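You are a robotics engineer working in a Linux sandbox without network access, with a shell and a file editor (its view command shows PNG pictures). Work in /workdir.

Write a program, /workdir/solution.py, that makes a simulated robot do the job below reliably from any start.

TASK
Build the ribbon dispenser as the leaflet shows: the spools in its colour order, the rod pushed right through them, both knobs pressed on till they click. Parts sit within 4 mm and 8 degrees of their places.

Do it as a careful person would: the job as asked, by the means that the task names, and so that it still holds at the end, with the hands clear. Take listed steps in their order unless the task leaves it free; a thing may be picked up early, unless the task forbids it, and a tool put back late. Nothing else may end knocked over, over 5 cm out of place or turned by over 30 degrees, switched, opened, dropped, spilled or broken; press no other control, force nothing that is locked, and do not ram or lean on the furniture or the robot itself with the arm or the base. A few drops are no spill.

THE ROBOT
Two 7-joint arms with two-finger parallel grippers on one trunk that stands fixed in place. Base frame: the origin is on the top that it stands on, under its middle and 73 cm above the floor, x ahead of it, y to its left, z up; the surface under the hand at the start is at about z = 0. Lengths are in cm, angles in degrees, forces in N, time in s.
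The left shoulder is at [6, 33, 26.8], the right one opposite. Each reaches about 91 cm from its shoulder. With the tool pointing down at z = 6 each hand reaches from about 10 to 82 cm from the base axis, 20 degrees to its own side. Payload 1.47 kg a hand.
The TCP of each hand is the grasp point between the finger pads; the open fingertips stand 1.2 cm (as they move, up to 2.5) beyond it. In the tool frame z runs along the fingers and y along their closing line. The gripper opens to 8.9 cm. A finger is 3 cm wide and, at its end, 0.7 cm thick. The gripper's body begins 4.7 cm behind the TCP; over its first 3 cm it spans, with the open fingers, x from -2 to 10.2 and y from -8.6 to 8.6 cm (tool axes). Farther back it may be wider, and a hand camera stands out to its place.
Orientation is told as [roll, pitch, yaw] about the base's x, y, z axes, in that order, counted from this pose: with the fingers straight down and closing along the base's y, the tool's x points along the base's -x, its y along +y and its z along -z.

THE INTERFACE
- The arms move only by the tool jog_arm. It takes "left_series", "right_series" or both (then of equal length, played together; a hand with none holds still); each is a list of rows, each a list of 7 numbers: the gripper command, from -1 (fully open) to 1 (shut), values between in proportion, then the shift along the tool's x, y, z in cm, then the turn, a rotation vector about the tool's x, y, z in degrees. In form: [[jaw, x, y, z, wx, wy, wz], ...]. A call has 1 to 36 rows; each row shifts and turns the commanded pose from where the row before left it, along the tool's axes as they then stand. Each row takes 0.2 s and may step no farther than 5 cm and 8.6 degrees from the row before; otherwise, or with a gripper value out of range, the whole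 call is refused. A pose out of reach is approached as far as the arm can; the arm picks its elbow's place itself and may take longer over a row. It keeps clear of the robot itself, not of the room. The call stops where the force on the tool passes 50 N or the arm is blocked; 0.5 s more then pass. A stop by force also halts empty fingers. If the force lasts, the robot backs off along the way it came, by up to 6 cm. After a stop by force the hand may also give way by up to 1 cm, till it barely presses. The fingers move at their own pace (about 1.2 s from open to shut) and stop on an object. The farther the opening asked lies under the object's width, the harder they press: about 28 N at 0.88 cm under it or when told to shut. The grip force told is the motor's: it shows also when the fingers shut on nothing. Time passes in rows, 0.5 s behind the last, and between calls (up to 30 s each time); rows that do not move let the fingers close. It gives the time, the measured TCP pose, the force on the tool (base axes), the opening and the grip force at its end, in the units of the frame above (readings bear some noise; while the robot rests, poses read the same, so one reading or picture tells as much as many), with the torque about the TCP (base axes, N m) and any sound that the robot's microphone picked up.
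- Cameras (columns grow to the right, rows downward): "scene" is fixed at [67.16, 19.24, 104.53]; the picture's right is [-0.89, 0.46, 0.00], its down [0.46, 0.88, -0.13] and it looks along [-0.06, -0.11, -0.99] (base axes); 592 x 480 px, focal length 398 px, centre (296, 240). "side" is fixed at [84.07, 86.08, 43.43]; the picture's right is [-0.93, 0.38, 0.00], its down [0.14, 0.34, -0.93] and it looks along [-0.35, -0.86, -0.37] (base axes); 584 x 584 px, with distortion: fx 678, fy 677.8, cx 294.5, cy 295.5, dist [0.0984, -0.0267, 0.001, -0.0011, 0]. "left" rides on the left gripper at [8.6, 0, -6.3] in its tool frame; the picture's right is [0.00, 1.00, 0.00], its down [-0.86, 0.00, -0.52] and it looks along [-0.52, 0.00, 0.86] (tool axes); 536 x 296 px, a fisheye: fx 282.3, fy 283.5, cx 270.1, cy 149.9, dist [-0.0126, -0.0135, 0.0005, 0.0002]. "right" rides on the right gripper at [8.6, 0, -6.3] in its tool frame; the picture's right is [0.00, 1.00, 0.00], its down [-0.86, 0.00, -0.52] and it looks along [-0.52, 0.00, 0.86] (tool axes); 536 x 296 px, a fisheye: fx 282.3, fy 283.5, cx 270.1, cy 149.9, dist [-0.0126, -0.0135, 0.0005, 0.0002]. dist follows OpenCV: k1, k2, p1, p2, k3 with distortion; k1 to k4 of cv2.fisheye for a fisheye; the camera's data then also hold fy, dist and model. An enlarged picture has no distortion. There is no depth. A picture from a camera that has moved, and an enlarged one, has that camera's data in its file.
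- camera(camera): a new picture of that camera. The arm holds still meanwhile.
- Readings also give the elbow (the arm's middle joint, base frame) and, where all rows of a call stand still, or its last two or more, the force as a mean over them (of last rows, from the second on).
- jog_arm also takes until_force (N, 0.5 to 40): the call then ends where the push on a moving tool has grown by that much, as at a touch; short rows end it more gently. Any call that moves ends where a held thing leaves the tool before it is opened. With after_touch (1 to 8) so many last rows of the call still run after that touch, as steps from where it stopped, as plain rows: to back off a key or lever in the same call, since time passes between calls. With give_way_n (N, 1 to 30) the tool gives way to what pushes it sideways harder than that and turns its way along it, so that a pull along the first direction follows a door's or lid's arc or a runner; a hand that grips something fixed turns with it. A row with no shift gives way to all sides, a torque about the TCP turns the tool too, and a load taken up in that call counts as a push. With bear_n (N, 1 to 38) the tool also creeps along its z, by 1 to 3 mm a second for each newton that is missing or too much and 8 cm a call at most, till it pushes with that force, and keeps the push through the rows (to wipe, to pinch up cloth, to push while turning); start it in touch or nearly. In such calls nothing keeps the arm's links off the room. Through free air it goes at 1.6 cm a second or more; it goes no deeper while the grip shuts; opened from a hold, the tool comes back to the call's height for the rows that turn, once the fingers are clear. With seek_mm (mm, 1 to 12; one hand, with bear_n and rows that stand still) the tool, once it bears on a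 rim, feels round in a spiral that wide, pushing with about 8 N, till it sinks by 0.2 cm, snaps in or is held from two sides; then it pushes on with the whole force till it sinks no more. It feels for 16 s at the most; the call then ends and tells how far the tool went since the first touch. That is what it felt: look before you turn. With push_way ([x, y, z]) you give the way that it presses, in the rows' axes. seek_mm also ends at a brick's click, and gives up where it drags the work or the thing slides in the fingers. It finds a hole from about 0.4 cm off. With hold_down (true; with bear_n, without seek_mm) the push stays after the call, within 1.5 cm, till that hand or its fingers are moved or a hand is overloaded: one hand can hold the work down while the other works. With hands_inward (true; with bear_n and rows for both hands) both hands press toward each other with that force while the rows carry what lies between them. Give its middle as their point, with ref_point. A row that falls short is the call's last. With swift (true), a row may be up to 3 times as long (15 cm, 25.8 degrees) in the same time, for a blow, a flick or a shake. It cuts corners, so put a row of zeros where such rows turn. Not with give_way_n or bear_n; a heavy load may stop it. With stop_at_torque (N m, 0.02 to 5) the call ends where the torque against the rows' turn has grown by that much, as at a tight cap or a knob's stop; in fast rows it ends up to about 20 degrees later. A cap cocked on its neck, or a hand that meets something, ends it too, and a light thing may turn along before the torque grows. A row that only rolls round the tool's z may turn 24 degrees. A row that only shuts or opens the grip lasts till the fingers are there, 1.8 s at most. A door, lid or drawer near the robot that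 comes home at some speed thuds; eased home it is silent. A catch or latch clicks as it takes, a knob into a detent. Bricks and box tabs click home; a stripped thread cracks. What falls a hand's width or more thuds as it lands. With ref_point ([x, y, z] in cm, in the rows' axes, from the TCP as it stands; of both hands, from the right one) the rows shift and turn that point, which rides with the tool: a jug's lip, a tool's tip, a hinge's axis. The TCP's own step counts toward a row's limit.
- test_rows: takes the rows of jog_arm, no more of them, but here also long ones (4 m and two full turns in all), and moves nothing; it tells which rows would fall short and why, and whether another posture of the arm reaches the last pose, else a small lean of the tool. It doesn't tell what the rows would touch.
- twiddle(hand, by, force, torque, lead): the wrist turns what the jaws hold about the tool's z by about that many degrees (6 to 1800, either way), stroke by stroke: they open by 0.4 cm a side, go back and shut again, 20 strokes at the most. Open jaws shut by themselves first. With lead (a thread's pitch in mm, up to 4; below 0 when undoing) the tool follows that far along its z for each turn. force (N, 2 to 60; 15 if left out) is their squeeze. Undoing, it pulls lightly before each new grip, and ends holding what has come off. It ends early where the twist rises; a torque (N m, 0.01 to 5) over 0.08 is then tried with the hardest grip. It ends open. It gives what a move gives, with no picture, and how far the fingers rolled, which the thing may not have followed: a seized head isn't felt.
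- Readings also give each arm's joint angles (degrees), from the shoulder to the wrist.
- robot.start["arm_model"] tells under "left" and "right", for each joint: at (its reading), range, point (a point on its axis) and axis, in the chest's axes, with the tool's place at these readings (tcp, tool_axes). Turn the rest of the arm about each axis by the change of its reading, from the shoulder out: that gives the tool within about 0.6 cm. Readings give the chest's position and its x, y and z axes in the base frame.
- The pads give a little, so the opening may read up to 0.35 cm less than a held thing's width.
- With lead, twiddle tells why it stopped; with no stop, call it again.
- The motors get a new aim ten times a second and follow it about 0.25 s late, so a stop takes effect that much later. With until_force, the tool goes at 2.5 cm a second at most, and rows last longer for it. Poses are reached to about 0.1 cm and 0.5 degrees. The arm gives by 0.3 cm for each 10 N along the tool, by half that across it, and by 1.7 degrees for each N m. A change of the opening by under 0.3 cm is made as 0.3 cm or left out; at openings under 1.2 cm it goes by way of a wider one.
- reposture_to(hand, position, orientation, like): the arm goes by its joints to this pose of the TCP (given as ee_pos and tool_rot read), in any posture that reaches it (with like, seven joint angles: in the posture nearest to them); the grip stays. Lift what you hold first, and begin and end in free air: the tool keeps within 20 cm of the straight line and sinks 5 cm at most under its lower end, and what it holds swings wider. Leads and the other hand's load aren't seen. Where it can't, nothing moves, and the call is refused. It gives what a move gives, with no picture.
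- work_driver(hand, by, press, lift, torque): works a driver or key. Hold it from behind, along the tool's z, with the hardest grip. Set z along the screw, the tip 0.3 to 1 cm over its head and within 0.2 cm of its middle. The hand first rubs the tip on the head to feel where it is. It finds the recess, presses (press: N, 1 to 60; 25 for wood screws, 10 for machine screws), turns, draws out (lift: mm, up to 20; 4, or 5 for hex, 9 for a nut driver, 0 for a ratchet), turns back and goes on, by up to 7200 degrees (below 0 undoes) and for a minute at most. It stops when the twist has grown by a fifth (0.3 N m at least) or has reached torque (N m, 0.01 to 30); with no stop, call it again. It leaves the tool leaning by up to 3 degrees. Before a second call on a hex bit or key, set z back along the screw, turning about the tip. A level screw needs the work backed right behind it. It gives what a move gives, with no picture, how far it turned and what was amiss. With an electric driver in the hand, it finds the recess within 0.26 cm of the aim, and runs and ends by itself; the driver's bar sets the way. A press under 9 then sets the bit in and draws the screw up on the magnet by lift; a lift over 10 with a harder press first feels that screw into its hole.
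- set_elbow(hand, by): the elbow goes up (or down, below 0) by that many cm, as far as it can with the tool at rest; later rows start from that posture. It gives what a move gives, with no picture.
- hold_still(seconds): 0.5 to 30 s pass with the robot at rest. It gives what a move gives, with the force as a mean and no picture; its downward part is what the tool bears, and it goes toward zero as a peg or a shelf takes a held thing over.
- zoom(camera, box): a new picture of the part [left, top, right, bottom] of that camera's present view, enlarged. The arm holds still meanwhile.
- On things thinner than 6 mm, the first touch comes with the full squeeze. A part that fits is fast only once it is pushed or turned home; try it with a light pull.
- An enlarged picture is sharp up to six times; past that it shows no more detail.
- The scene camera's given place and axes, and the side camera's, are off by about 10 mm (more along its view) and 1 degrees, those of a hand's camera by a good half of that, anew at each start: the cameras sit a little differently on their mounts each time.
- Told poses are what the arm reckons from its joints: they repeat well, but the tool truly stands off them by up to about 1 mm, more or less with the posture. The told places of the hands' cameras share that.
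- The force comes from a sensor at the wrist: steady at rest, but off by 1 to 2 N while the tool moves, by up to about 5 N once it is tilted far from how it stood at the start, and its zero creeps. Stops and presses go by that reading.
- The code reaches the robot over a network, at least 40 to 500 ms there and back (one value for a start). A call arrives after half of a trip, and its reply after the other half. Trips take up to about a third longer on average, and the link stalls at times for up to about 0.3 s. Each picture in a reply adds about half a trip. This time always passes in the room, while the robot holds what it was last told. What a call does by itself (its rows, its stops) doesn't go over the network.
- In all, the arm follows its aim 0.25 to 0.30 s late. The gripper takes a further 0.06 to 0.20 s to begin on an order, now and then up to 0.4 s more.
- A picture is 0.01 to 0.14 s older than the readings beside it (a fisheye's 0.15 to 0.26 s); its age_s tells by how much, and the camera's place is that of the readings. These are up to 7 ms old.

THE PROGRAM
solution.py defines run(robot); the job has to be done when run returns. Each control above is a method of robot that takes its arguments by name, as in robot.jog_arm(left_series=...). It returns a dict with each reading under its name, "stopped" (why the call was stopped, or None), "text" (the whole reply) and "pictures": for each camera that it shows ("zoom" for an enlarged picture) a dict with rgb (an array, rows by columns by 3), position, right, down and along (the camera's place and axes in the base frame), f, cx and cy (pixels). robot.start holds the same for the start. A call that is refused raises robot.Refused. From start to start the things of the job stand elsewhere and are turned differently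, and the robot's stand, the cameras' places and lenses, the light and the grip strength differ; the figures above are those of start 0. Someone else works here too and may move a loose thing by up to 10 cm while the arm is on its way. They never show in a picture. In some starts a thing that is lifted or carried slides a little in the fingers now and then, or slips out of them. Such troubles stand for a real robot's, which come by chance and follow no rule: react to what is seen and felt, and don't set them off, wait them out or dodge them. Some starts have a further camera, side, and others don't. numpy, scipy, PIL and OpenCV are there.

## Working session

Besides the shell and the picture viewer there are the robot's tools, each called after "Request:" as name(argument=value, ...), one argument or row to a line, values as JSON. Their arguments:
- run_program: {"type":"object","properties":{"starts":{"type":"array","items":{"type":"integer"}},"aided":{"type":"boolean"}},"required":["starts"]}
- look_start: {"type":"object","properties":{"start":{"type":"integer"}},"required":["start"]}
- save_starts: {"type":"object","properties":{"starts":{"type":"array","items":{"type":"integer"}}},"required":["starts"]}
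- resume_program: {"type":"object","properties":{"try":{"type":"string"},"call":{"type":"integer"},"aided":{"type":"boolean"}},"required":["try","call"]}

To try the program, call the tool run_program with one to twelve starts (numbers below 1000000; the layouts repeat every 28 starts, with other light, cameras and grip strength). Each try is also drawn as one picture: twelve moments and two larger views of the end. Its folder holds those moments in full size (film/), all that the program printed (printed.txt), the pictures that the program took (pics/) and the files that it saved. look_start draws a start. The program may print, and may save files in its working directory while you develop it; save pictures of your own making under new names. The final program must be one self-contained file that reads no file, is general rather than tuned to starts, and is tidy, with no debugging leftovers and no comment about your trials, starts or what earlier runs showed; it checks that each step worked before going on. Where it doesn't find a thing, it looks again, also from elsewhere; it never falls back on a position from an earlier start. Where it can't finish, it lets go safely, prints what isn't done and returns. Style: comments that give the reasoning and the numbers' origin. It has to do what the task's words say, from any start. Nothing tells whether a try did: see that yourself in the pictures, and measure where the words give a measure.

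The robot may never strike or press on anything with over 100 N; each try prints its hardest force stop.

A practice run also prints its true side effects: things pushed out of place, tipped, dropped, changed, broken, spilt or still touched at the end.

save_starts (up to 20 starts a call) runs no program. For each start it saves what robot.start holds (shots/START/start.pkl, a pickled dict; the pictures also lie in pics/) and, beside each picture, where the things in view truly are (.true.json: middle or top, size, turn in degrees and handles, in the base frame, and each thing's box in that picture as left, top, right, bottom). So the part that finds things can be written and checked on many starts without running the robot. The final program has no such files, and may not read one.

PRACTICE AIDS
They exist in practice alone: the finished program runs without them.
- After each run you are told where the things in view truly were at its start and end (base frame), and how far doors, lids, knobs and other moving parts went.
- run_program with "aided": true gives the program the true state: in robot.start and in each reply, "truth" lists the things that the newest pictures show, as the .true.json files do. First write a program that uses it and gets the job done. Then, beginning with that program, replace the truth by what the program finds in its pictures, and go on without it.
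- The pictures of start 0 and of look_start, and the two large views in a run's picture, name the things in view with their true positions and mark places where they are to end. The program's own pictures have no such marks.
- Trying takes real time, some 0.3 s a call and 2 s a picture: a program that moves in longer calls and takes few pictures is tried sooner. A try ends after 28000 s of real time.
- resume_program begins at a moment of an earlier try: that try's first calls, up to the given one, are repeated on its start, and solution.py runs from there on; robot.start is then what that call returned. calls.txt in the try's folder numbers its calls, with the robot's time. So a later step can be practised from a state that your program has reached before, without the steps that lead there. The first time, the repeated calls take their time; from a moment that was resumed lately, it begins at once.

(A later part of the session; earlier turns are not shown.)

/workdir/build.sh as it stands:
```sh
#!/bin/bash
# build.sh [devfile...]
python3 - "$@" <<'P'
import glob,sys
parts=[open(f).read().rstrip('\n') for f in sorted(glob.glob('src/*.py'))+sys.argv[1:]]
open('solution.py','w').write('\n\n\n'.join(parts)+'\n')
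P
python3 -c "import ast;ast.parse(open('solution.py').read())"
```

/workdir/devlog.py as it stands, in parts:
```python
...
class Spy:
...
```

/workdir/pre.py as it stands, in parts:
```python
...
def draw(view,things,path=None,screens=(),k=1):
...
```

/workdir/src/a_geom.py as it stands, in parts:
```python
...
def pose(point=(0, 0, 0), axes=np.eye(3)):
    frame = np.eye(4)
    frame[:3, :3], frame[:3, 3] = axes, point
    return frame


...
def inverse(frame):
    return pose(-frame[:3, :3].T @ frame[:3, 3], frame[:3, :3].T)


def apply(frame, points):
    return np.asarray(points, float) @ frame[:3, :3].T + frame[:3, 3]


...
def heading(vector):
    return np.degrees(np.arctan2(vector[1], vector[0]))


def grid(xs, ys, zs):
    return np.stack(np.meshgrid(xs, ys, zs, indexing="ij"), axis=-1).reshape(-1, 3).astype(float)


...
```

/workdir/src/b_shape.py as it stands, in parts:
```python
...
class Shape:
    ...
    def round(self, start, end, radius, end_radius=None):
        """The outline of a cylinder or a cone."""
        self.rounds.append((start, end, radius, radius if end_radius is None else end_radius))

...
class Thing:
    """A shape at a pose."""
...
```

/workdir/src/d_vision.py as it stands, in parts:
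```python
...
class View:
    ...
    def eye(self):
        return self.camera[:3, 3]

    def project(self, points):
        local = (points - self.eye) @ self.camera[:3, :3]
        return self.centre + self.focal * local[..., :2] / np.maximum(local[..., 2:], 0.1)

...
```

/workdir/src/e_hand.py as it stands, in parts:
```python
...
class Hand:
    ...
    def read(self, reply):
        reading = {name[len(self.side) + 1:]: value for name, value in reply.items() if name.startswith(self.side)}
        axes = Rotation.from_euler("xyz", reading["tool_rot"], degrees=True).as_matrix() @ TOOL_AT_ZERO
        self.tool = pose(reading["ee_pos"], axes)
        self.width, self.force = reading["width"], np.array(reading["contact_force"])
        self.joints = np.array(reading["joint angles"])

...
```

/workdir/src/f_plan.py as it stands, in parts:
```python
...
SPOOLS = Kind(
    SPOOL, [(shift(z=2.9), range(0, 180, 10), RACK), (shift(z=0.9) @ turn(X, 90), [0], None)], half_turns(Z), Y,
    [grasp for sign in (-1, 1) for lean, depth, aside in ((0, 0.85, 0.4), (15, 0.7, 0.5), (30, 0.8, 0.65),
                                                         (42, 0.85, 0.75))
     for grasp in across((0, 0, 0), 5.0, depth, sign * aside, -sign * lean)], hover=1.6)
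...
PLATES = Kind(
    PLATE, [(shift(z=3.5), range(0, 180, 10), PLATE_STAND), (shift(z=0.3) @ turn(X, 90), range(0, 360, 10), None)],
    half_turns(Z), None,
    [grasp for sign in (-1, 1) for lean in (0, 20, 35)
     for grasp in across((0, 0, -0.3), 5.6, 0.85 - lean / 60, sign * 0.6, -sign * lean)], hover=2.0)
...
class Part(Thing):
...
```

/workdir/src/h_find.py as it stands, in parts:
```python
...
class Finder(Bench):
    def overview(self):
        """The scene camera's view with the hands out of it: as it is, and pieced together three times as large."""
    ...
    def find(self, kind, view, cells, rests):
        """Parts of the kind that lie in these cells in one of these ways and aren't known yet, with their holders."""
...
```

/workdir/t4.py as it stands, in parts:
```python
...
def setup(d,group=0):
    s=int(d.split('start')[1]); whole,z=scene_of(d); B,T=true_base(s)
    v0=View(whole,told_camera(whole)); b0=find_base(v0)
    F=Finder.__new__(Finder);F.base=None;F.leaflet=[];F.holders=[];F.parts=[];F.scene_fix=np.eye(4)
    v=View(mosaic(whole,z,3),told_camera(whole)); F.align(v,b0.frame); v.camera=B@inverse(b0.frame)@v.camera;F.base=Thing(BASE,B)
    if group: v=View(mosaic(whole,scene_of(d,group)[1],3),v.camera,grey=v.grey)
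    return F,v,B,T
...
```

```bash
cd /workdir && cat src/h_find.py src/i_job.py devlog.py dev_aided.py; cat pre.py off.py t3.py t4.py
```

```text
# --------------------------------------------------------------------------------------------------
# Finding the base, the leaflet and the parts
# --------------------------------------------------------------------------------------------------

CELL = 10  # of a search: within it a part looks much the same from the camera
RIBBON_BAND = np.vstack([apply(turn(Y, spin), grid([2.31], spread(0.35, 0.35), [0])) for spin in range(0, 360, 10)])
RIBBON_SIDES = np.vstack([apply(turn(Y, spin), grid([1.65], (-0.9, 0.9), [0])) for spin in range(0, 360, 20)])


class Finder(Bench):
    def overview(self):
        """The scene camera's view with the hands out of it: as it is, and pieced together three times as large."""
        for hand in self.hands:
            self.park(hand)
        whole = self.robot.camera(camera="scene")["pictures"]["scene"]
        third = np.array(whole["rgb"].shape[1::-1]) / 3
        boxes = [np.r_[np.floor(third * tile), np.ceil(third * tile + third - 0.01)] for tile in np.ndindex(3, 3)]
        zooms = [self.robot.zoom(camera="scene", box=box.astype(int).tolist())["pictures"]["zoom"] for box in boxes]
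        camera = self.scene_fix @ told_camera(whole)
        return View(whole, camera), View(mosaic(whole, zooms, 3), camera)

    def align(self, view, base):
        """Moves a fixed camera, which is told to 2 cm and a degree or two, so that it sees the base at that pose."""
        view.grey = mat_hue(view, base)
        frames = [shift(*step * unit(base[:3, 3] - view.eye)) @ base @ turn(Z, spin)
                  for step in spread(4, 1) for spin in spread(1, 0.5)]
        fit = best_fit(BASE, frames, grid(spread(0.8, 0.1), spread(0.8, 0.1), [0]), view, (1, 1, 2, 1, 1, 1),
                       self.things(self.base), blur=0.1)
        if not fit or fit.quality < 0.5:
            raise Mishap("the scene camera doesn't see the base")
        fix = base @ inverse(fit.frame)
        view.camera, self.scene_fix = fix @ view.camera, fix @ self.scene_fix

    def find(self, kind, view, cells, rests):
        """Parts of the kind that lie in these cells in one of these ways and aren't known yet, with their holders."""
        offsets, likely = grid(spread(CELL / 2 + 0.1, 0.3), spread(CELL / 2 + 0.1, 0.3), [0]), []
        for cell, (rest, yaws, holder) in itertools.product(cells, rests):
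            probes = apply(cell, 1.3 * offsets + rest[:3, 3])
            paint = kind.shape.paint
            if view.shows(probes).any() and not (paint and view.painted(view.project(probes)[None], paint) < 0.002):
                frames = [cell @ turn(Z, yaw) @ rest for yaw in yaws]
                likely += [(*entry, holder) for entry in scan(kind.shape, frames, offsets @ cell[:3, :3].T, view, 0.18,
                                                              peaks=3)[:30]]
        tried, found = [], []
        for _, frame, holder in sorted(likely, key=lambda entry: -entry[0]):
            if len(tried) < 60 and sum(apart(frame, other)[0] < 1.5 for other in tried) < 2 and self.vacant(kind, frame):
                tried.append(frame)
                screens = self.things() + [Thing(holder, frame)] * (holder is not None)
                fit = Fit(kind.shape, frame, [view], (0.3, 0.3, 0.1, 1, 1, 4), screens, 0.3, pose(frame[:3, 3]))
                found.append((fit, holder))
        chosen = []
        for fit, holder in sorted(found, key=lambda entry: -entry[0].quality):
            if fit.quality > 0.3 and self.vacant(kind, fit.frame, [other for other, _ in chosen]):
                chosen.append((fit, holder))
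        return chosen

    def vacant(self, kind, frame, others=()):
        """Whether a part may lie there: no known part takes up a good share of its room."""
        skin = apply(frame, some_of(kind.shape.skin, 60))
        parts = [part for part in [*self.parts, *others] if part.frame is not None]
        return all(np.mean(part.distances(skin) < 0.25) < 0.3 for part in parts)
class Builder(Bench):
    def plan(self, part, goal):
        """The hand, the grasp, and the tool's poses for taking the part and for setting it at the goal."""
        def usable(hand, tool, width, margin):
            return (self.arm_fits(hand, tool) and self.arm_fits(hand, shift(z=5) @ tool)
                    and self.room(tool, width, part) > 0.15
                    and all(self.room(tool @ shift(z=-back), width + margin, part) > 0.15 for back in (0, 1.5, 3, 5)))

        def options(hand, frames, grasp):
            tools = [frame @ grasp.tool for frame in frames]
            return [(angle_between(tool[:3, 2], -Z) / 10, hand.lean_and_roll(tool)[1], tool) for tool in tools
                    if tool[2, 2] < -0.6 and hand.posture(tool) is not None]

        plans, checked = [], {}
        here, there = part.alike(part.frame), part.alike(goal)
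        for hand, grasp in itertools.product(self.hands, part.kind.grasps):
            stretch = np.linalg.norm((apply(goal, 30 * Y) if part.kind is RODS else part.point) - hand.shoulder) / 10
            for pick, place in itertools.product(options(hand, here, grasp), options(hand, there, grasp)):
                cost = (grasp.cost + stretch + pick[0] + place[0] + abs(pick[1] - place[1]) / 120
                        + (max(abs(pick[1]), abs(place[1])) / 150) ** 4)
                if part.kind is KNOBS:
                    cost -= place[2][:3, 0] @ self.base.frame[:3, 0]
                if part.kind is SPOOLS:
                    cost -= 0.1 * place[2][:3, 0] @ self.base.frame[:3, 1]
                if part.kind is RODS:
                    cost += place[2][:3, 0] @ self.base.frame[:3, 1]
                plans.append((cost, hand, grasp, pick[2], place[2]))
        for cost, hand, grasp, pick, place in sorted(plans, key=lambda plan: plan[0]):
            for tool, margin in ((place, 0.8), (pick, 1.2)):
                if id(tool) not in checked:
                    checked[id(tool)] = usable(hand, tool, grasp.width, margin)
                if not checked[id(tool)]:
                    break
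            else:
                log('plan', part.name, hand.side, round(cost, 2), hand.lean_and_roll(pick), hand.lean_and_roll(place), len(plans), len(checked))
                return hand, grasp, pick, place
        raise Mishap(f"no grasp for the {part.name}")

    def measure(self, hand, part):
        skin = apply(part.frame, part.shape.skin)
        skin = skin[np.linalg.norm((skin - hand.tool[:3, 3])[:, :2], axis=1) < 11]
        view = hand.look(np.vstack([skin + offset for offset in grid((-1, 1), (-1, 1), [0])]))
        fit = best_fit(part.shape, [part.frame], grid(spread(1.0, 0.1), spread(1.0, 0.1), spread(0.4, 0.2)), view,
                       (0.5, 0.5, 0.5, 0.3, 0.3, 3), self.things(part), pivot=pose(part.point), blur=0.08)
        log('measure', part.name, fit and (round(float(fit.quality), 2), fit.point, difference(part.frame, fit.frame)))
        if not fit or fit.quality < 0.4:
            raise Mishap(f"the {part.name} isn't where it was")
        part.frame = fit.frame

    def measure_load(self, hand):
        load = hand.load
        held, pivot = hand.tool @ load.frame, hand.tool @ shift(z=1.5)
        view = hand.look(np.vstack([apply(held, load.shape.skin), apply(hand.tool, grid((-1, 5), (-3, 3), (0, 5)))]))
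        held, pivot = hand.tool @ load.frame, hand.tool @ shift(z=1.5)
        slack = (0.3, 0.08, 0.3, 0.3, 3, 0.3)
        fit = Fit(load.shape, held, [view], slack, self.things(), 0.15, pivot)
        if fit.quality < 0.65:
            frames = [pivot @ turn(Y, angle) @ inverse(pivot) @ held for angle in spread(24, 2)]
            offsets = grid(spread(1.5, 0.1), [0], spread(1.5, 0.1)) @ hand.tool[:3, :3].T
            other = best_fit(load.shape, frames, offsets, view, slack, self.things(), pivot=pivot, blur=0.08)
            fit = other if other and other.quality > fit.quality + 0.05 else fit
        log(' load', round(float(fit.quality), 2), difference(pivot, fit.frame @ inverse(held) @ pivot), hand.width, hand.force)
        if fit.quality < 0.4:
            raise Mishap("load unseen")
        load.frame = inverse(hand.tool) @ fit.frame
        return view

    def measure_base(self, hand, view):
        screens = [Thing(hand.load.shape, hand.tool @ hand.load.frame), *self.things(self.base)]
        base = best_fit(BASE, [hand.base], grid(spread(0.3, 0.03), spread(0.3, 0.03), [0]), view,
                        (0.05, 0.05, 0.01, 0.001, 0.001, 0.05), screens, 0.03, pivot=pose(hand.tool[:3, 3]))
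        log(' base', base and (round(float(base.quality), 2), base.count, difference(hand.base, base.frame)))
        return base.frame if base and base.quality > 0.55 else hand.base

    def pick(self, hand, part, grasp, tool):
        hand.opening = grasp.width + 1.2
        self.travel(hand, tool @ shift(z=-5))
        before = part.frame
        self.measure(hand, part)
        tool = part.nearest_alike(part.frame, before) @ inverse(before) @ tool
        if hand.feel(tool @ shift(z=-4), tool, force=8, step=0.5):
            raise Mishap(f"the fingers met something on the way to the {part.name}")
        log(' at', difference(tool, hand.tool), hand.force)
        hand.set_opening(grasp.width - 1.0)
        log(' grip', hand.width, hand.force)
        if abs(hand.width - grasp.width + 0.1) > 0.3:
            raise Mishap("missed")
        hand.load, part.frame = Thing(part.shape, inverse(hand.tool) @ part.frame), None
        hand.move(shift(z=2.5) @ hand.aim, step=0.6)

    def tool_for(self, hand, part, goal, near):
        return part.nearest_alike(goal, near @ hand.load.frame) @ inverse(hand.load.frame)

    def lower(self, hand, part, seat, place):
        up = shift(z=part.kind.hover)
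        peek = shift(*hand.base[:3, 0] * (2.5 if part.kind is BARS else 0)) @ up
        place = self.tool_for(hand, part, hand.base @ seat, place)
        self.travel(hand, shift(z=1) @ peek @ place, descend=False)
        for x, y in ((0, 0), (0, 0), (0.08, 0.08), (-0.08, -0.08), (0.08, -0.08), (-0.08, 0.08)):
            if hand.feel(peek @ place, force=6, step=0.5):
                hand.move(shift(z=1) @ hand.tool)
            goal = shift(x, y) @ self.measure_base(hand, self.measure_load(hand)) @ seat
            place = self.tool_for(hand, part, goal, place)
            hand.settle(shift(z=max(part.kind.hover, hand.tool[2, 3] - place[2, 3])) @ place, part.shape.bounds.half.max())
            log(' hover', difference(up @ place, hand.tool))
            hand.feel(shift(z=place[2, 3] - hand.tool[2, 3] - 0.4) @ hand.aim, force=4, step=0.2)
            log(' down', difference(place, hand.tool), hand.force)
            if hand.tool[2, 3] > place[2, 3] + 0.2:
                hand.press(36 if part.kind is KNOBS else 10, 2.0)
                log(' press', difference(place, hand.tool), hand.force)
            if hand.tool[2, 3] < place[2, 3] + 0.5:
                return
            hand.move(up @ place, step=0.5)
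        raise Mishap(f"the {part.name} doesn't go in")

    def thread(self, hand, part, seat, place):
        goal, out = hand.base @ seat, shift(y=ROD_LENGTH + 1.5)
        self.measure_load(hand)
        self.travel(hand, self.tool_for(hand, part, goal @ out, place))
        helper = next(h for h in self.hands if h is not hand)
        spot = apply(goal, 2 * Y)
        tools = [self.viewpoint(helper, spot, heading(goal[:3, 0]) + yaw, 20, 20) for yaw in (0, -30, 180, 210)]
        self.travel(helper, next(t for t in tools if t is not None), alone=False)
        for attempt in range(4):
            view = self.measure_load(hand)
            other = helper.look(apply(goal, grid((-3, 3), (-3, 10), (-2, 2))))
            held = hand.tool @ hand.load.frame
            fit = Fit(ROD, held, [view, other], (0.1, 0.05, 0.1, 0.1, 1, 0.3), self.things(), reach=0.4, pivot=hand.tool)
            log(' rod', fit.quality, apply(inverse(goal), apply(held, -ROD_LENGTH * Y)), apply(inverse(goal), apply(fit.frame, -ROD_LENGTH * Y)))
            hand.load.frame = inverse(hand.tool) @ fit.frame
            hand.settle(self.tool_for(hand, part, goal @ out, place), 15)
            if not hand.feel(self.tool_for(hand, part, goal @ shift(y=ROD_LENGTH - 2), place), force=6, step=0.25):
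                break
            hand.move(self.tool_for(hand, part, goal @ out, place), step=0.5)
        self.park(helper)
        for y, step in ((2, 0.5), (-0.3, 0.15)):
            place = self.tool_for(hand, part, goal @ shift(y=y), place)
            stopped = hand.feel(place, force=10 if y > 0 else 4, step=step)
            log(' push', stopped, difference(place, hand.tool), hand.force)
        if apart(place, hand.tool)[0] > 0.6: raise Mishap('rod stuck')

    def let_go(self, hand, part):
        part.frame, hand.load = hand.tool @ hand.load.frame, None
        hand.set_opening(hand.width + 0.8)
        hand.move(hand.tool @ shift(z=-5), step=1.5)

    def put(self, part, seat):
        hand, grasp, tool, place = self.plan(part, self.base.frame @ seat)
        self.pick(hand, part, grasp, tool)
        (self.thread if part.kind is RODS else self.lower)(hand, part, seat, place)
        self.let_go(hand, part)
        goal = hand.base @ seat
        part.frame = part.nearest_alike(goal, part.frame)
        self.measure(hand, part)
        log(' OFF', part.name, part.off(goal), apply(inverse(goal), part.point))
        if part.kind is KNOBS:
            hand.opening = 0
            hand.feel(shift(z=-5) @ hand.tool, force=4, step=0.3)
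            log(' top', hand.tool[2, 3] - goal[2, 3], hand.width)
            hand.press(38, 2.0)
            log(' top', hand.tool[2, 3] - goal[2, 3])
            hand.move(shift(z=4) @ hand.tool)
import pickle, time, traceback
np.set_printoptions(suppress=True, precision=2, linewidth=250)
_LOG = open('log.txt', 'w')
def log(*a):
    print(*[round(float(x), 2) if isinstance(x, (float, np.floating)) else 'STOP' if 'changed by as much' in str(x) else str(x).replace('np.float64', '').replace('array', '') for x in a], file=_LOG, flush=True)
class Spy:
    def __init__(s, robot):
        s.r = robot; s.start = robot.start; s.Refused = robot.Refused; s.n = 0; s.truth = None; s.t = 0; s.pics = 0; s.wall = {}; s.f = open('calls.pkl', 'wb'); s.t0 = time.time()
    def __getattr__(s, name):
        f = getattr(s.r, name)
        def call(**k):
            t0 = time.time(); r = f(**k); s.n += 1; s.t = r.get('t', s.t)
            s.wall[name] = s.wall.get(name, 0) + time.time() - t0
            if r.get('truth'): s.truth = r['truth']
            if r.get('pictures'): s.pics += 1
            else:
                pickle.dump((s.n, name, k, {a: b for a, b in r.items() if a not in ('pictures', 'truth')}), s.f); s.f.flush()
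                extra = [l for l in r['text'].split('\n') if l.strip() and not any(l.startswith(p) for p in ('t:', 'left_', 'right_', 'chest', 'truth', 'left joints allow', 'right joints allow')) and 'changed by as much' not in l]
                if extra: log('   #%d' % s.n, name, ' / '.join(extra)[:300])
            return r
        return call
def save_view(view, things, name, screens=()):
    im = np.exp(view.image @ np.linalg.inv(OPPONENT.T)) - 12
    im = np.ascontiguousarray(np.clip(im * 200 / np.percentile(im, 97), 0, 255).astype(np.uint8)[..., ::-1])
    for t in things:
        P, n = view.edges(t, screens)
        for p in view.project(P): cv2.circle(im, tuple(np.round(p * 8).astype(int)), 8, (0, 255, 0), -1, cv2.LINE_AA, 3)
    cv2.imwrite(name + '.jpg', im)
def run(robot):
    robot = Spy(robot)
    b = Builder(robot)
    for h in b.hands: b.park(h)
    p = robot.camera(camera='scene')['pictures']['scene']
    truth = robot.truth
    if isinstance(truth, dict): log(truth.keys()); truth = truth.get('things') or truth['scene']
    v = View(p, told_camera(p))
    b.base = Thing(BASE, find_base(v).frame)
    board = find_leaflet(v)
    b.leaflet = [board, Thing(LEAFLET_FOOT, board.frame @ LEAFLET_TO_FOOT)]
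    log('leaflet', board.point, board.quality)
    for t in truth:
        n = t['name']; f = pose(t['centre']) @ turn(Z, t['yaw'] - 90)
        if 'spool' in n: b.parts.append(Part(SPOOLS, n.split()[0], f)); b.holders.append(Thing(RACK, f))
        elif 'plate' in n: f = f @ shift(z=-.1); b.parts.append(Part(PLATES, 'plate', f)); b.holders.append(Thing(PLATE_STAND, f))
        elif 'rod' in n: f = f @ shift(y=12.65); b.parts.append(Part(RODS, 'rod', f)); b.holders.append(Thing(ROD_RESTS, f))
        elif 'bar' in n: b.parts.append(Part(BARS, 'bar', f))
        elif 'knob' in n: b.parts.append(Part(KNOBS, 'knob', f @ shift(z=-.9)))
    def tiles():
        for y in (-29, 0, 29):
            px = lens_pixels(p, apply(inverse(v.camera) @ b.base.frame, grid((-3, 22), (y - 15, y + 15), [0])))
            robot.zoom(camera='scene', box=square_round(px, p))
    tiles()
    px = lens_pixels(p, apply(inverse(v.camera) @ board.frame, grid([0], (-1, 21), (-15, -5))))
    robot.zoom(camera='scene', box=square_round(px, p))
    for h in b.hands: b.calibrate(h)
    named = lambda n: [p for p in b.parts if p.name == n]
    jobs = [(named(c)[0], shift(0, (i - 4.5) * POCKET_PITCH, AXLE_Z)) for i, c in enumerate(COLOUR_ORDER)]
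    jobs += [(p, shift(0, s * SLOT_Y, AXLE_Z)) for p, s in zip(named('plate'), (-1, 1))]
    jobs += [(named('rod')[0], shift(0, SLOT_Y + .3, AXLE_Z)), (named('bar')[0], shift(PIN_X, 0, COLLAR + .5))]
    jobs += [(p, shift(PIN_X, s * PIN_Y, COLLAR + 1)) for p, s in zip(named('knob'), (-1, 1))]
    for part, seat in jobs:
        log('==', part.name, 'call', robot.n, 't', robot.t, 'wall', time.time() - robot.t0, {k: round(v) for k, v in robot.wall.items()}, robot.pics)
        try: b.put(part, seat)
        except Exception as e:
            log('MISHAP', e, robot.n); print(part.name, str(e)[:150])
            if not isinstance(e, Mishap): log(traceback.format_exc())
            for h in b.hands:
                if h not in b.away: robot.camera(camera=h.side)
                if h.load and h.width > h.opening + 0.4: return
                h.load = None; b.park(h)
            tiles()
            log([t for t in robot.truth if part.name in t['name']])
            part.frame = None
    for h in b.hands: b.park(h)
    tiles()
import glob,pickle,json,time,sys
for f in sorted(glob.glob('/workdir/src/*.py')): exec(compile(open(f).read(),f,'exec'))
np.set_printoptions(precision=2,suppress=True,linewidth=200)
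def draw(view,things,path=None,screens=(),k=1):
    im=np.exp(view.image@np.linalg.inv(OPPONENT.T))-12;im=np.clip(im*200/np.percentile(im,97),0,255).astype(np.uint8)[...,::-1]
    im=cv2.resize(im,None,fx=k,fy=k)
    for t in things:
        P,n=view.edges(t,screens)
        for p in view.project(P): cv2.circle(im,tuple(np.round(((p+.5)*k-.5)*8).astype(int)),8,(0,255,0),-1,cv2.LINE_AA,3)
    if path: cv2.imwrite(path,im)
    return im
exec(open('/workdir/pre.py').read())
def log(*a): print(*a)
def loadpic(j):
    p=json.load(open(j)); p['rgb']=np.ascontiguousarray(cv2.imread(j[:-4]+'png')[...,::-1]); return p
def scene_of(d,group=0):
    js=sorted(glob.glob(d+'/pics/*.json'),key=lambda j:int(j.split('/')[-1].split('_')[0])); js=[j for j in js if 'true' not in j]
    whole=loadpic([j for j in js if 'scene' in j][1]); groups=[];last=-9
    for j in js:
        if 'zoom' in j and json.load(open(j))['position']==whole['position']:
            n=int(j.split('/')[-1].split('_')[0])
            if n>last+1: groups.append([])
            groups[-1].append(j);last=n
    return whole,[loadpic(j) for j in groups[group]]
def true_base(s):
    T=json.load(open(f'/workdir/shots/{s%28}/pics/000_scene.true.json'))['things']
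    bar=[t for t in T if 'bar' in t['name']][0]
    return shift(*bar['centre'][:2],3.3)@turn(Z,bar['yaw']-90)@shift(-19),T
exec(open('off.py').read()); exec(open('an2.py').read().split("if __name__")[0])
for s in (26,54,17,45,73):
    st=pickle.load(open(f'shots/{s}/start.pkl','rb'));p=st['pictures']['scene'];v=View(p,told_camera(p));b=find_base(v);B,T=true_base(s)
    v.camera=B@inverse(b.frame)@v.camera;L=find_leaflet(v)
    if L: print(s,round(L.quality,2),L.point,round(heading(L.frame[:3,1])-90),apply(L.frame,[(0,21,14.85),(0,21,-14.85)]).round(1).tolist())
m=pickle.load(open('shots/3/start.pkl','rb'))['arm_model']['right']
def fk(q):
    F=shift(z=26.79);P=[];A=[]
    for a,p,ax,qq in zip(m['at'],m['point'],m['axis'],q):
        P.append(apply(F,p));A.append(F[:3,:3]@ax);F=F@pose(p)@turn(unit(np.array(ax)),qq-a)@pose(-np.array(p))
    return np.array(P),np.array(A),F@pose(m['tcp'],np.array(m['tool_axes']).T)
edge3=np.array([17.36,-35.91,26.34])+np.arange(-1,30,.5)[:,None]*[np.sin(np.radians(47)),-np.cos(np.radians(47)),0]
edge10=np.array([21.62,-28.83,26.24])+np.arange(-1,30,.5)[:,None]*[np.sin(np.radians(31.8)),-np.cos(np.radians(31.8)),0]
def clear(q,e):
    P,A,_=fk(q);return np.linalg.norm(np.cross(e-P[1],A[2]),axis=1).min()
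for q in ([-5.9, 65.9, 31.4, 48.8, -29.9, 71.4, 63.5],[-5.4, 64.4, 31.5, 47.1, -29.0, 74.3, 62.9],[-5.1, 63.4, 32.6, 45.0, -29.7, 77.5, 62.9]): print('contact',clear(q,edge3),fk(q)[2][:3,3],fk(q)[1][2])
for d,e in (('runs/014_start3',edge3),('runs/014_start10',edge10)):
    print(d,sorted((round(float(clear(r['right_joint angles'],e)),2),n) for n,_,_,r in calls(d))[:8])
def ik(tool,q3):
    f=lambda x:np.r_[x[:2],q3,x[2:]]
    r=least_squares(lambda x:difference(tool,fk(f(x))[2])*[1,1,1,.3,.3,.3],[0,60,50,0,90,50]);return (f(r.x) if r.cost<1e-4 else None)
S=shift(88.2,-35.4,4)@turn(Z,45)
for lean,spin in ((30,0),(45,0),(30,12),(40,12),(50,12),(35,20),(45,20)):
    tool=S@turn(Y,-spin)@across((0,0,0),5,.7,0,-lean)[0].tool
    out=[]
    for q3 in (-90,-45,0,45,90):
        q=ik(tool,q3); out.append(None if q is None else (int(q[0]),int(q[1]),int(q[3]),round(float(clear(q,edge3)),1),round(float(clear(q,edge10)),1)))
    print(lean,spin,tool[:3,2],out)
exec(open('off.py').read())
def setup(d,group=0):
    s=int(d.split('start')[1]); whole,z=scene_of(d); B,T=true_base(s)
    v0=View(whole,told_camera(whole)); b0=find_base(v0)
    F=Finder.__new__(Finder);F.base=None;F.leaflet=[];F.holders=[];F.parts=[];F.scene_fix=np.eye(4)
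    v=View(mosaic(whole,z,3),told_camera(whole)); F.align(v,b0.frame); v.camera=B@inverse(b0.frame)@v.camera;F.base=Thing(BASE,B)
    if group: v=View(mosaic(whole,scene_of(d,group)[1],3),v.camera,grey=v.grey)
    return F,v,B,T
if __name__=='__main__':
  for d in sys.argv[1:]:
    F,v,B,T=setup(d)
    cells=[B@pose(p) for p in grid(range(-6,25,10),range(-40,41,10),[-2.2])]
    out=[]
    for kind,n,key,off in ((SPOOLS,10,'spool',(0,0,0)),(PLATES,2,'plate',(0,0,.1)),(RODS,1,'rod',(0,-12.75,0)),(BARS,1,'bar',(0,0,0)),(KNOBS,2,'knob',(0,0,.9))):
        t=time.time();r=F.find(kind,v,cells,kind.rests[:1]);C=np.array([t['centre'] for t in T if key in t['name']])
        e=[np.linalg.norm(C-apply(f.frame,off),axis=1).min() for f,_ in r[:n]]
        out.append('%s %d err %.1f q %.2f next %.2f %ds'%(key,len(e),max(e,default=9),r[:n][-1][0].quality if r else 0,r[n][0].quality if len(r)>n else 0,time.time()-t))
        for f,h in r[:n]:
            F.parts.append(Part(kind,key,f.frame))
            if h:F.holders.append(Thing(h,f.frame))
    print(d[-7:],' | '.join(out),flush=True)
```

View /workdir/start0/pics/000_scene.png

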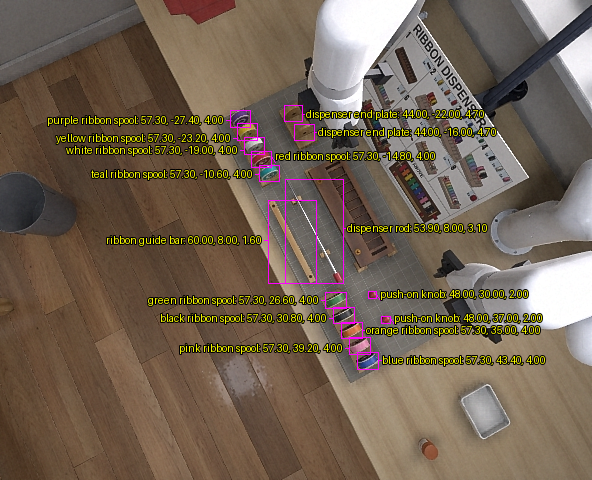

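View /workdir/start0/pics/000_side.png

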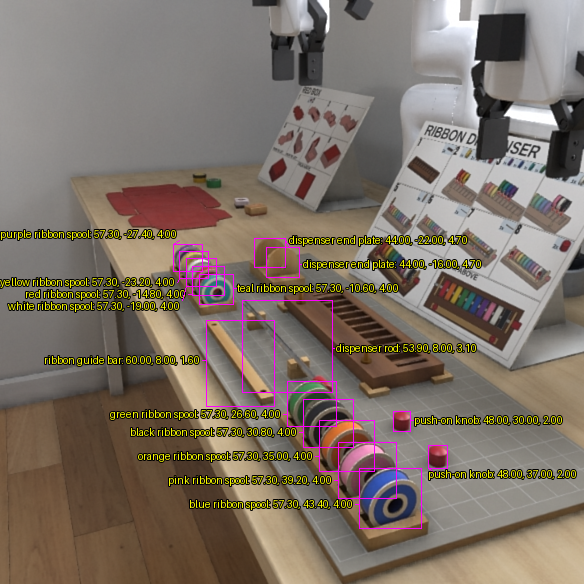

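```bash
cd /workdir && ls runs && cat > t5.py <<'E'
exec(open('t4.py').read().split("if __name__")[0])
d=sys.argv[1]
F,v,B,T=setup(d)
cells=[B@pose(p) for p in grid(range(-6,25,10),range(-40,41,10),[-2.2])]
r=F.find(SPOOLS,v,cells,SPOOLS.rests[:1])
for f,h in r[:13]: print('spool',round(f.quality,2),apply(inverse(B),f.point),f.count)
for f,h in r[:10]:
    F.parts.append(Part(SPOOLS,'s',f.frame));F.holders.append(Thing(h,f.frame))
r2=F.find(PLATES,v,cells,PLATES.rests[:1])
for f,h in r2[:10]: print('plate',round(f.quality,2),apply(inverse(B),f.point),round(heading((inverse(B)@f.frame)[:3,0])),f.count)
im=draw(v,[f for f,_ in r[:10]+r2[:6]])
px=v.project(apply(B,grid((-6,24),(-42,42),[0])));a=px.min(0).astype(int).clip(0);b=px.max(0).astype(int)
cv2.imwrite('v/a.png',im[a[1]:b[1],a[0]:b[0]])
E
python3 t5.py runs/014_start4
```

```text
003_start2
004_start2
005_start2
006_start2
008_start3
009_start3
010_start2
011_start2
011_start4
012_start4
013_start4
014_start1
014_start10
014_start11
014_start15
014_start3
014_start5
014_start6
014_start7
014_start8
014_start9Traceback (most recent call last):
  File "/workdir/t5.py", line 3, in <module>
    F,v,B,T=setup(d)
            ~~~~~^^^
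  File "<string>", line 3, in setup
  File "<string>", line 7, in scene_of
IndexError: list index out of range
```

View /workdir/v/a.png

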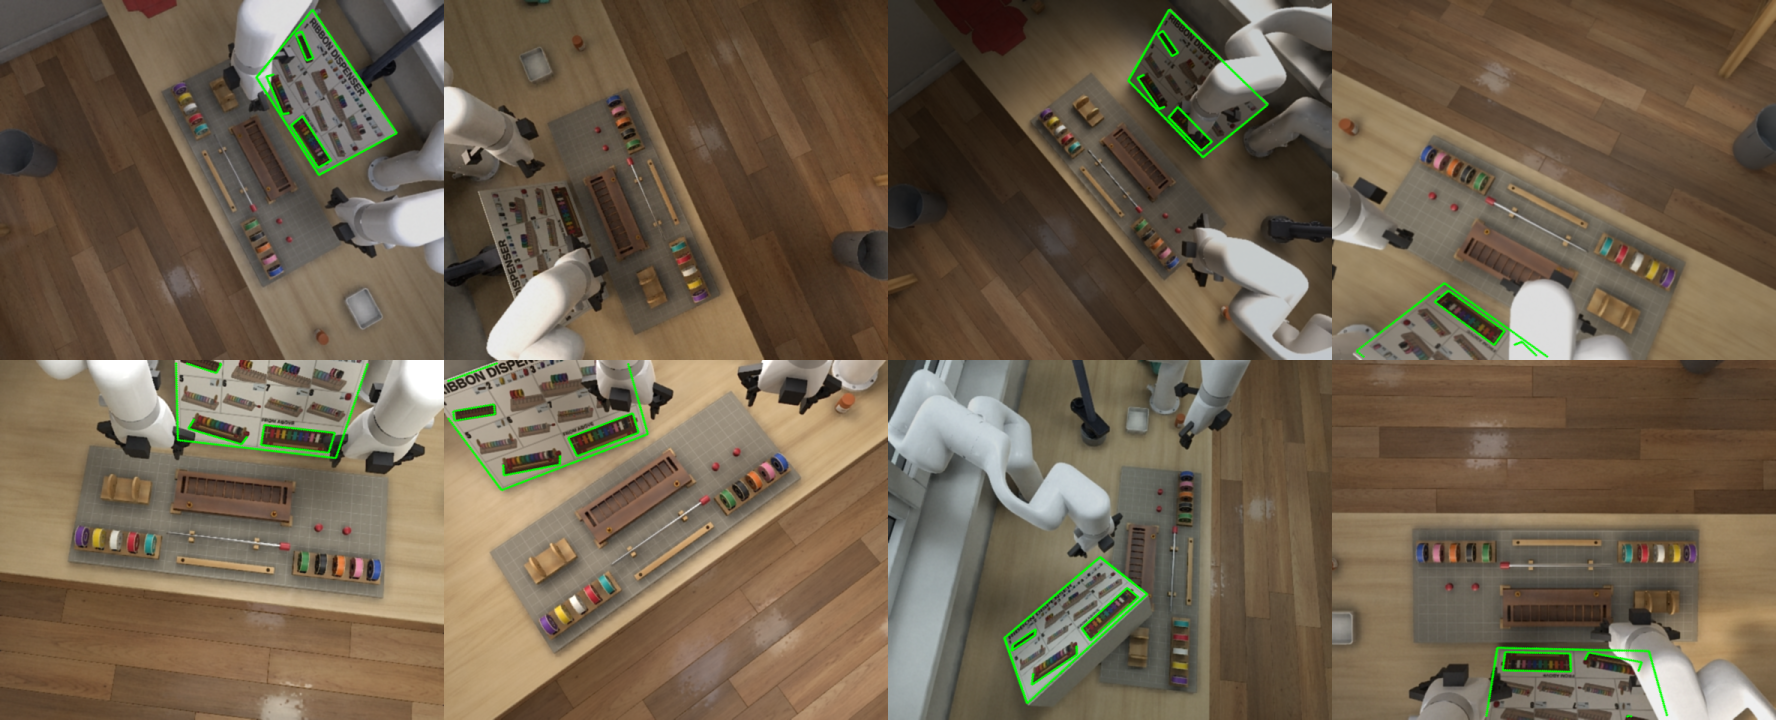

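```bash
cd /workdir && cat > dev_probe.py <<'E'
def run(robot):
    robot = Spy(robot)
    b = Finder(robot); b.scene_fix = np.eye(4)
    b.overview()
E
./build.sh devlog.py dev_probe.py
```

```text
(no output)
```

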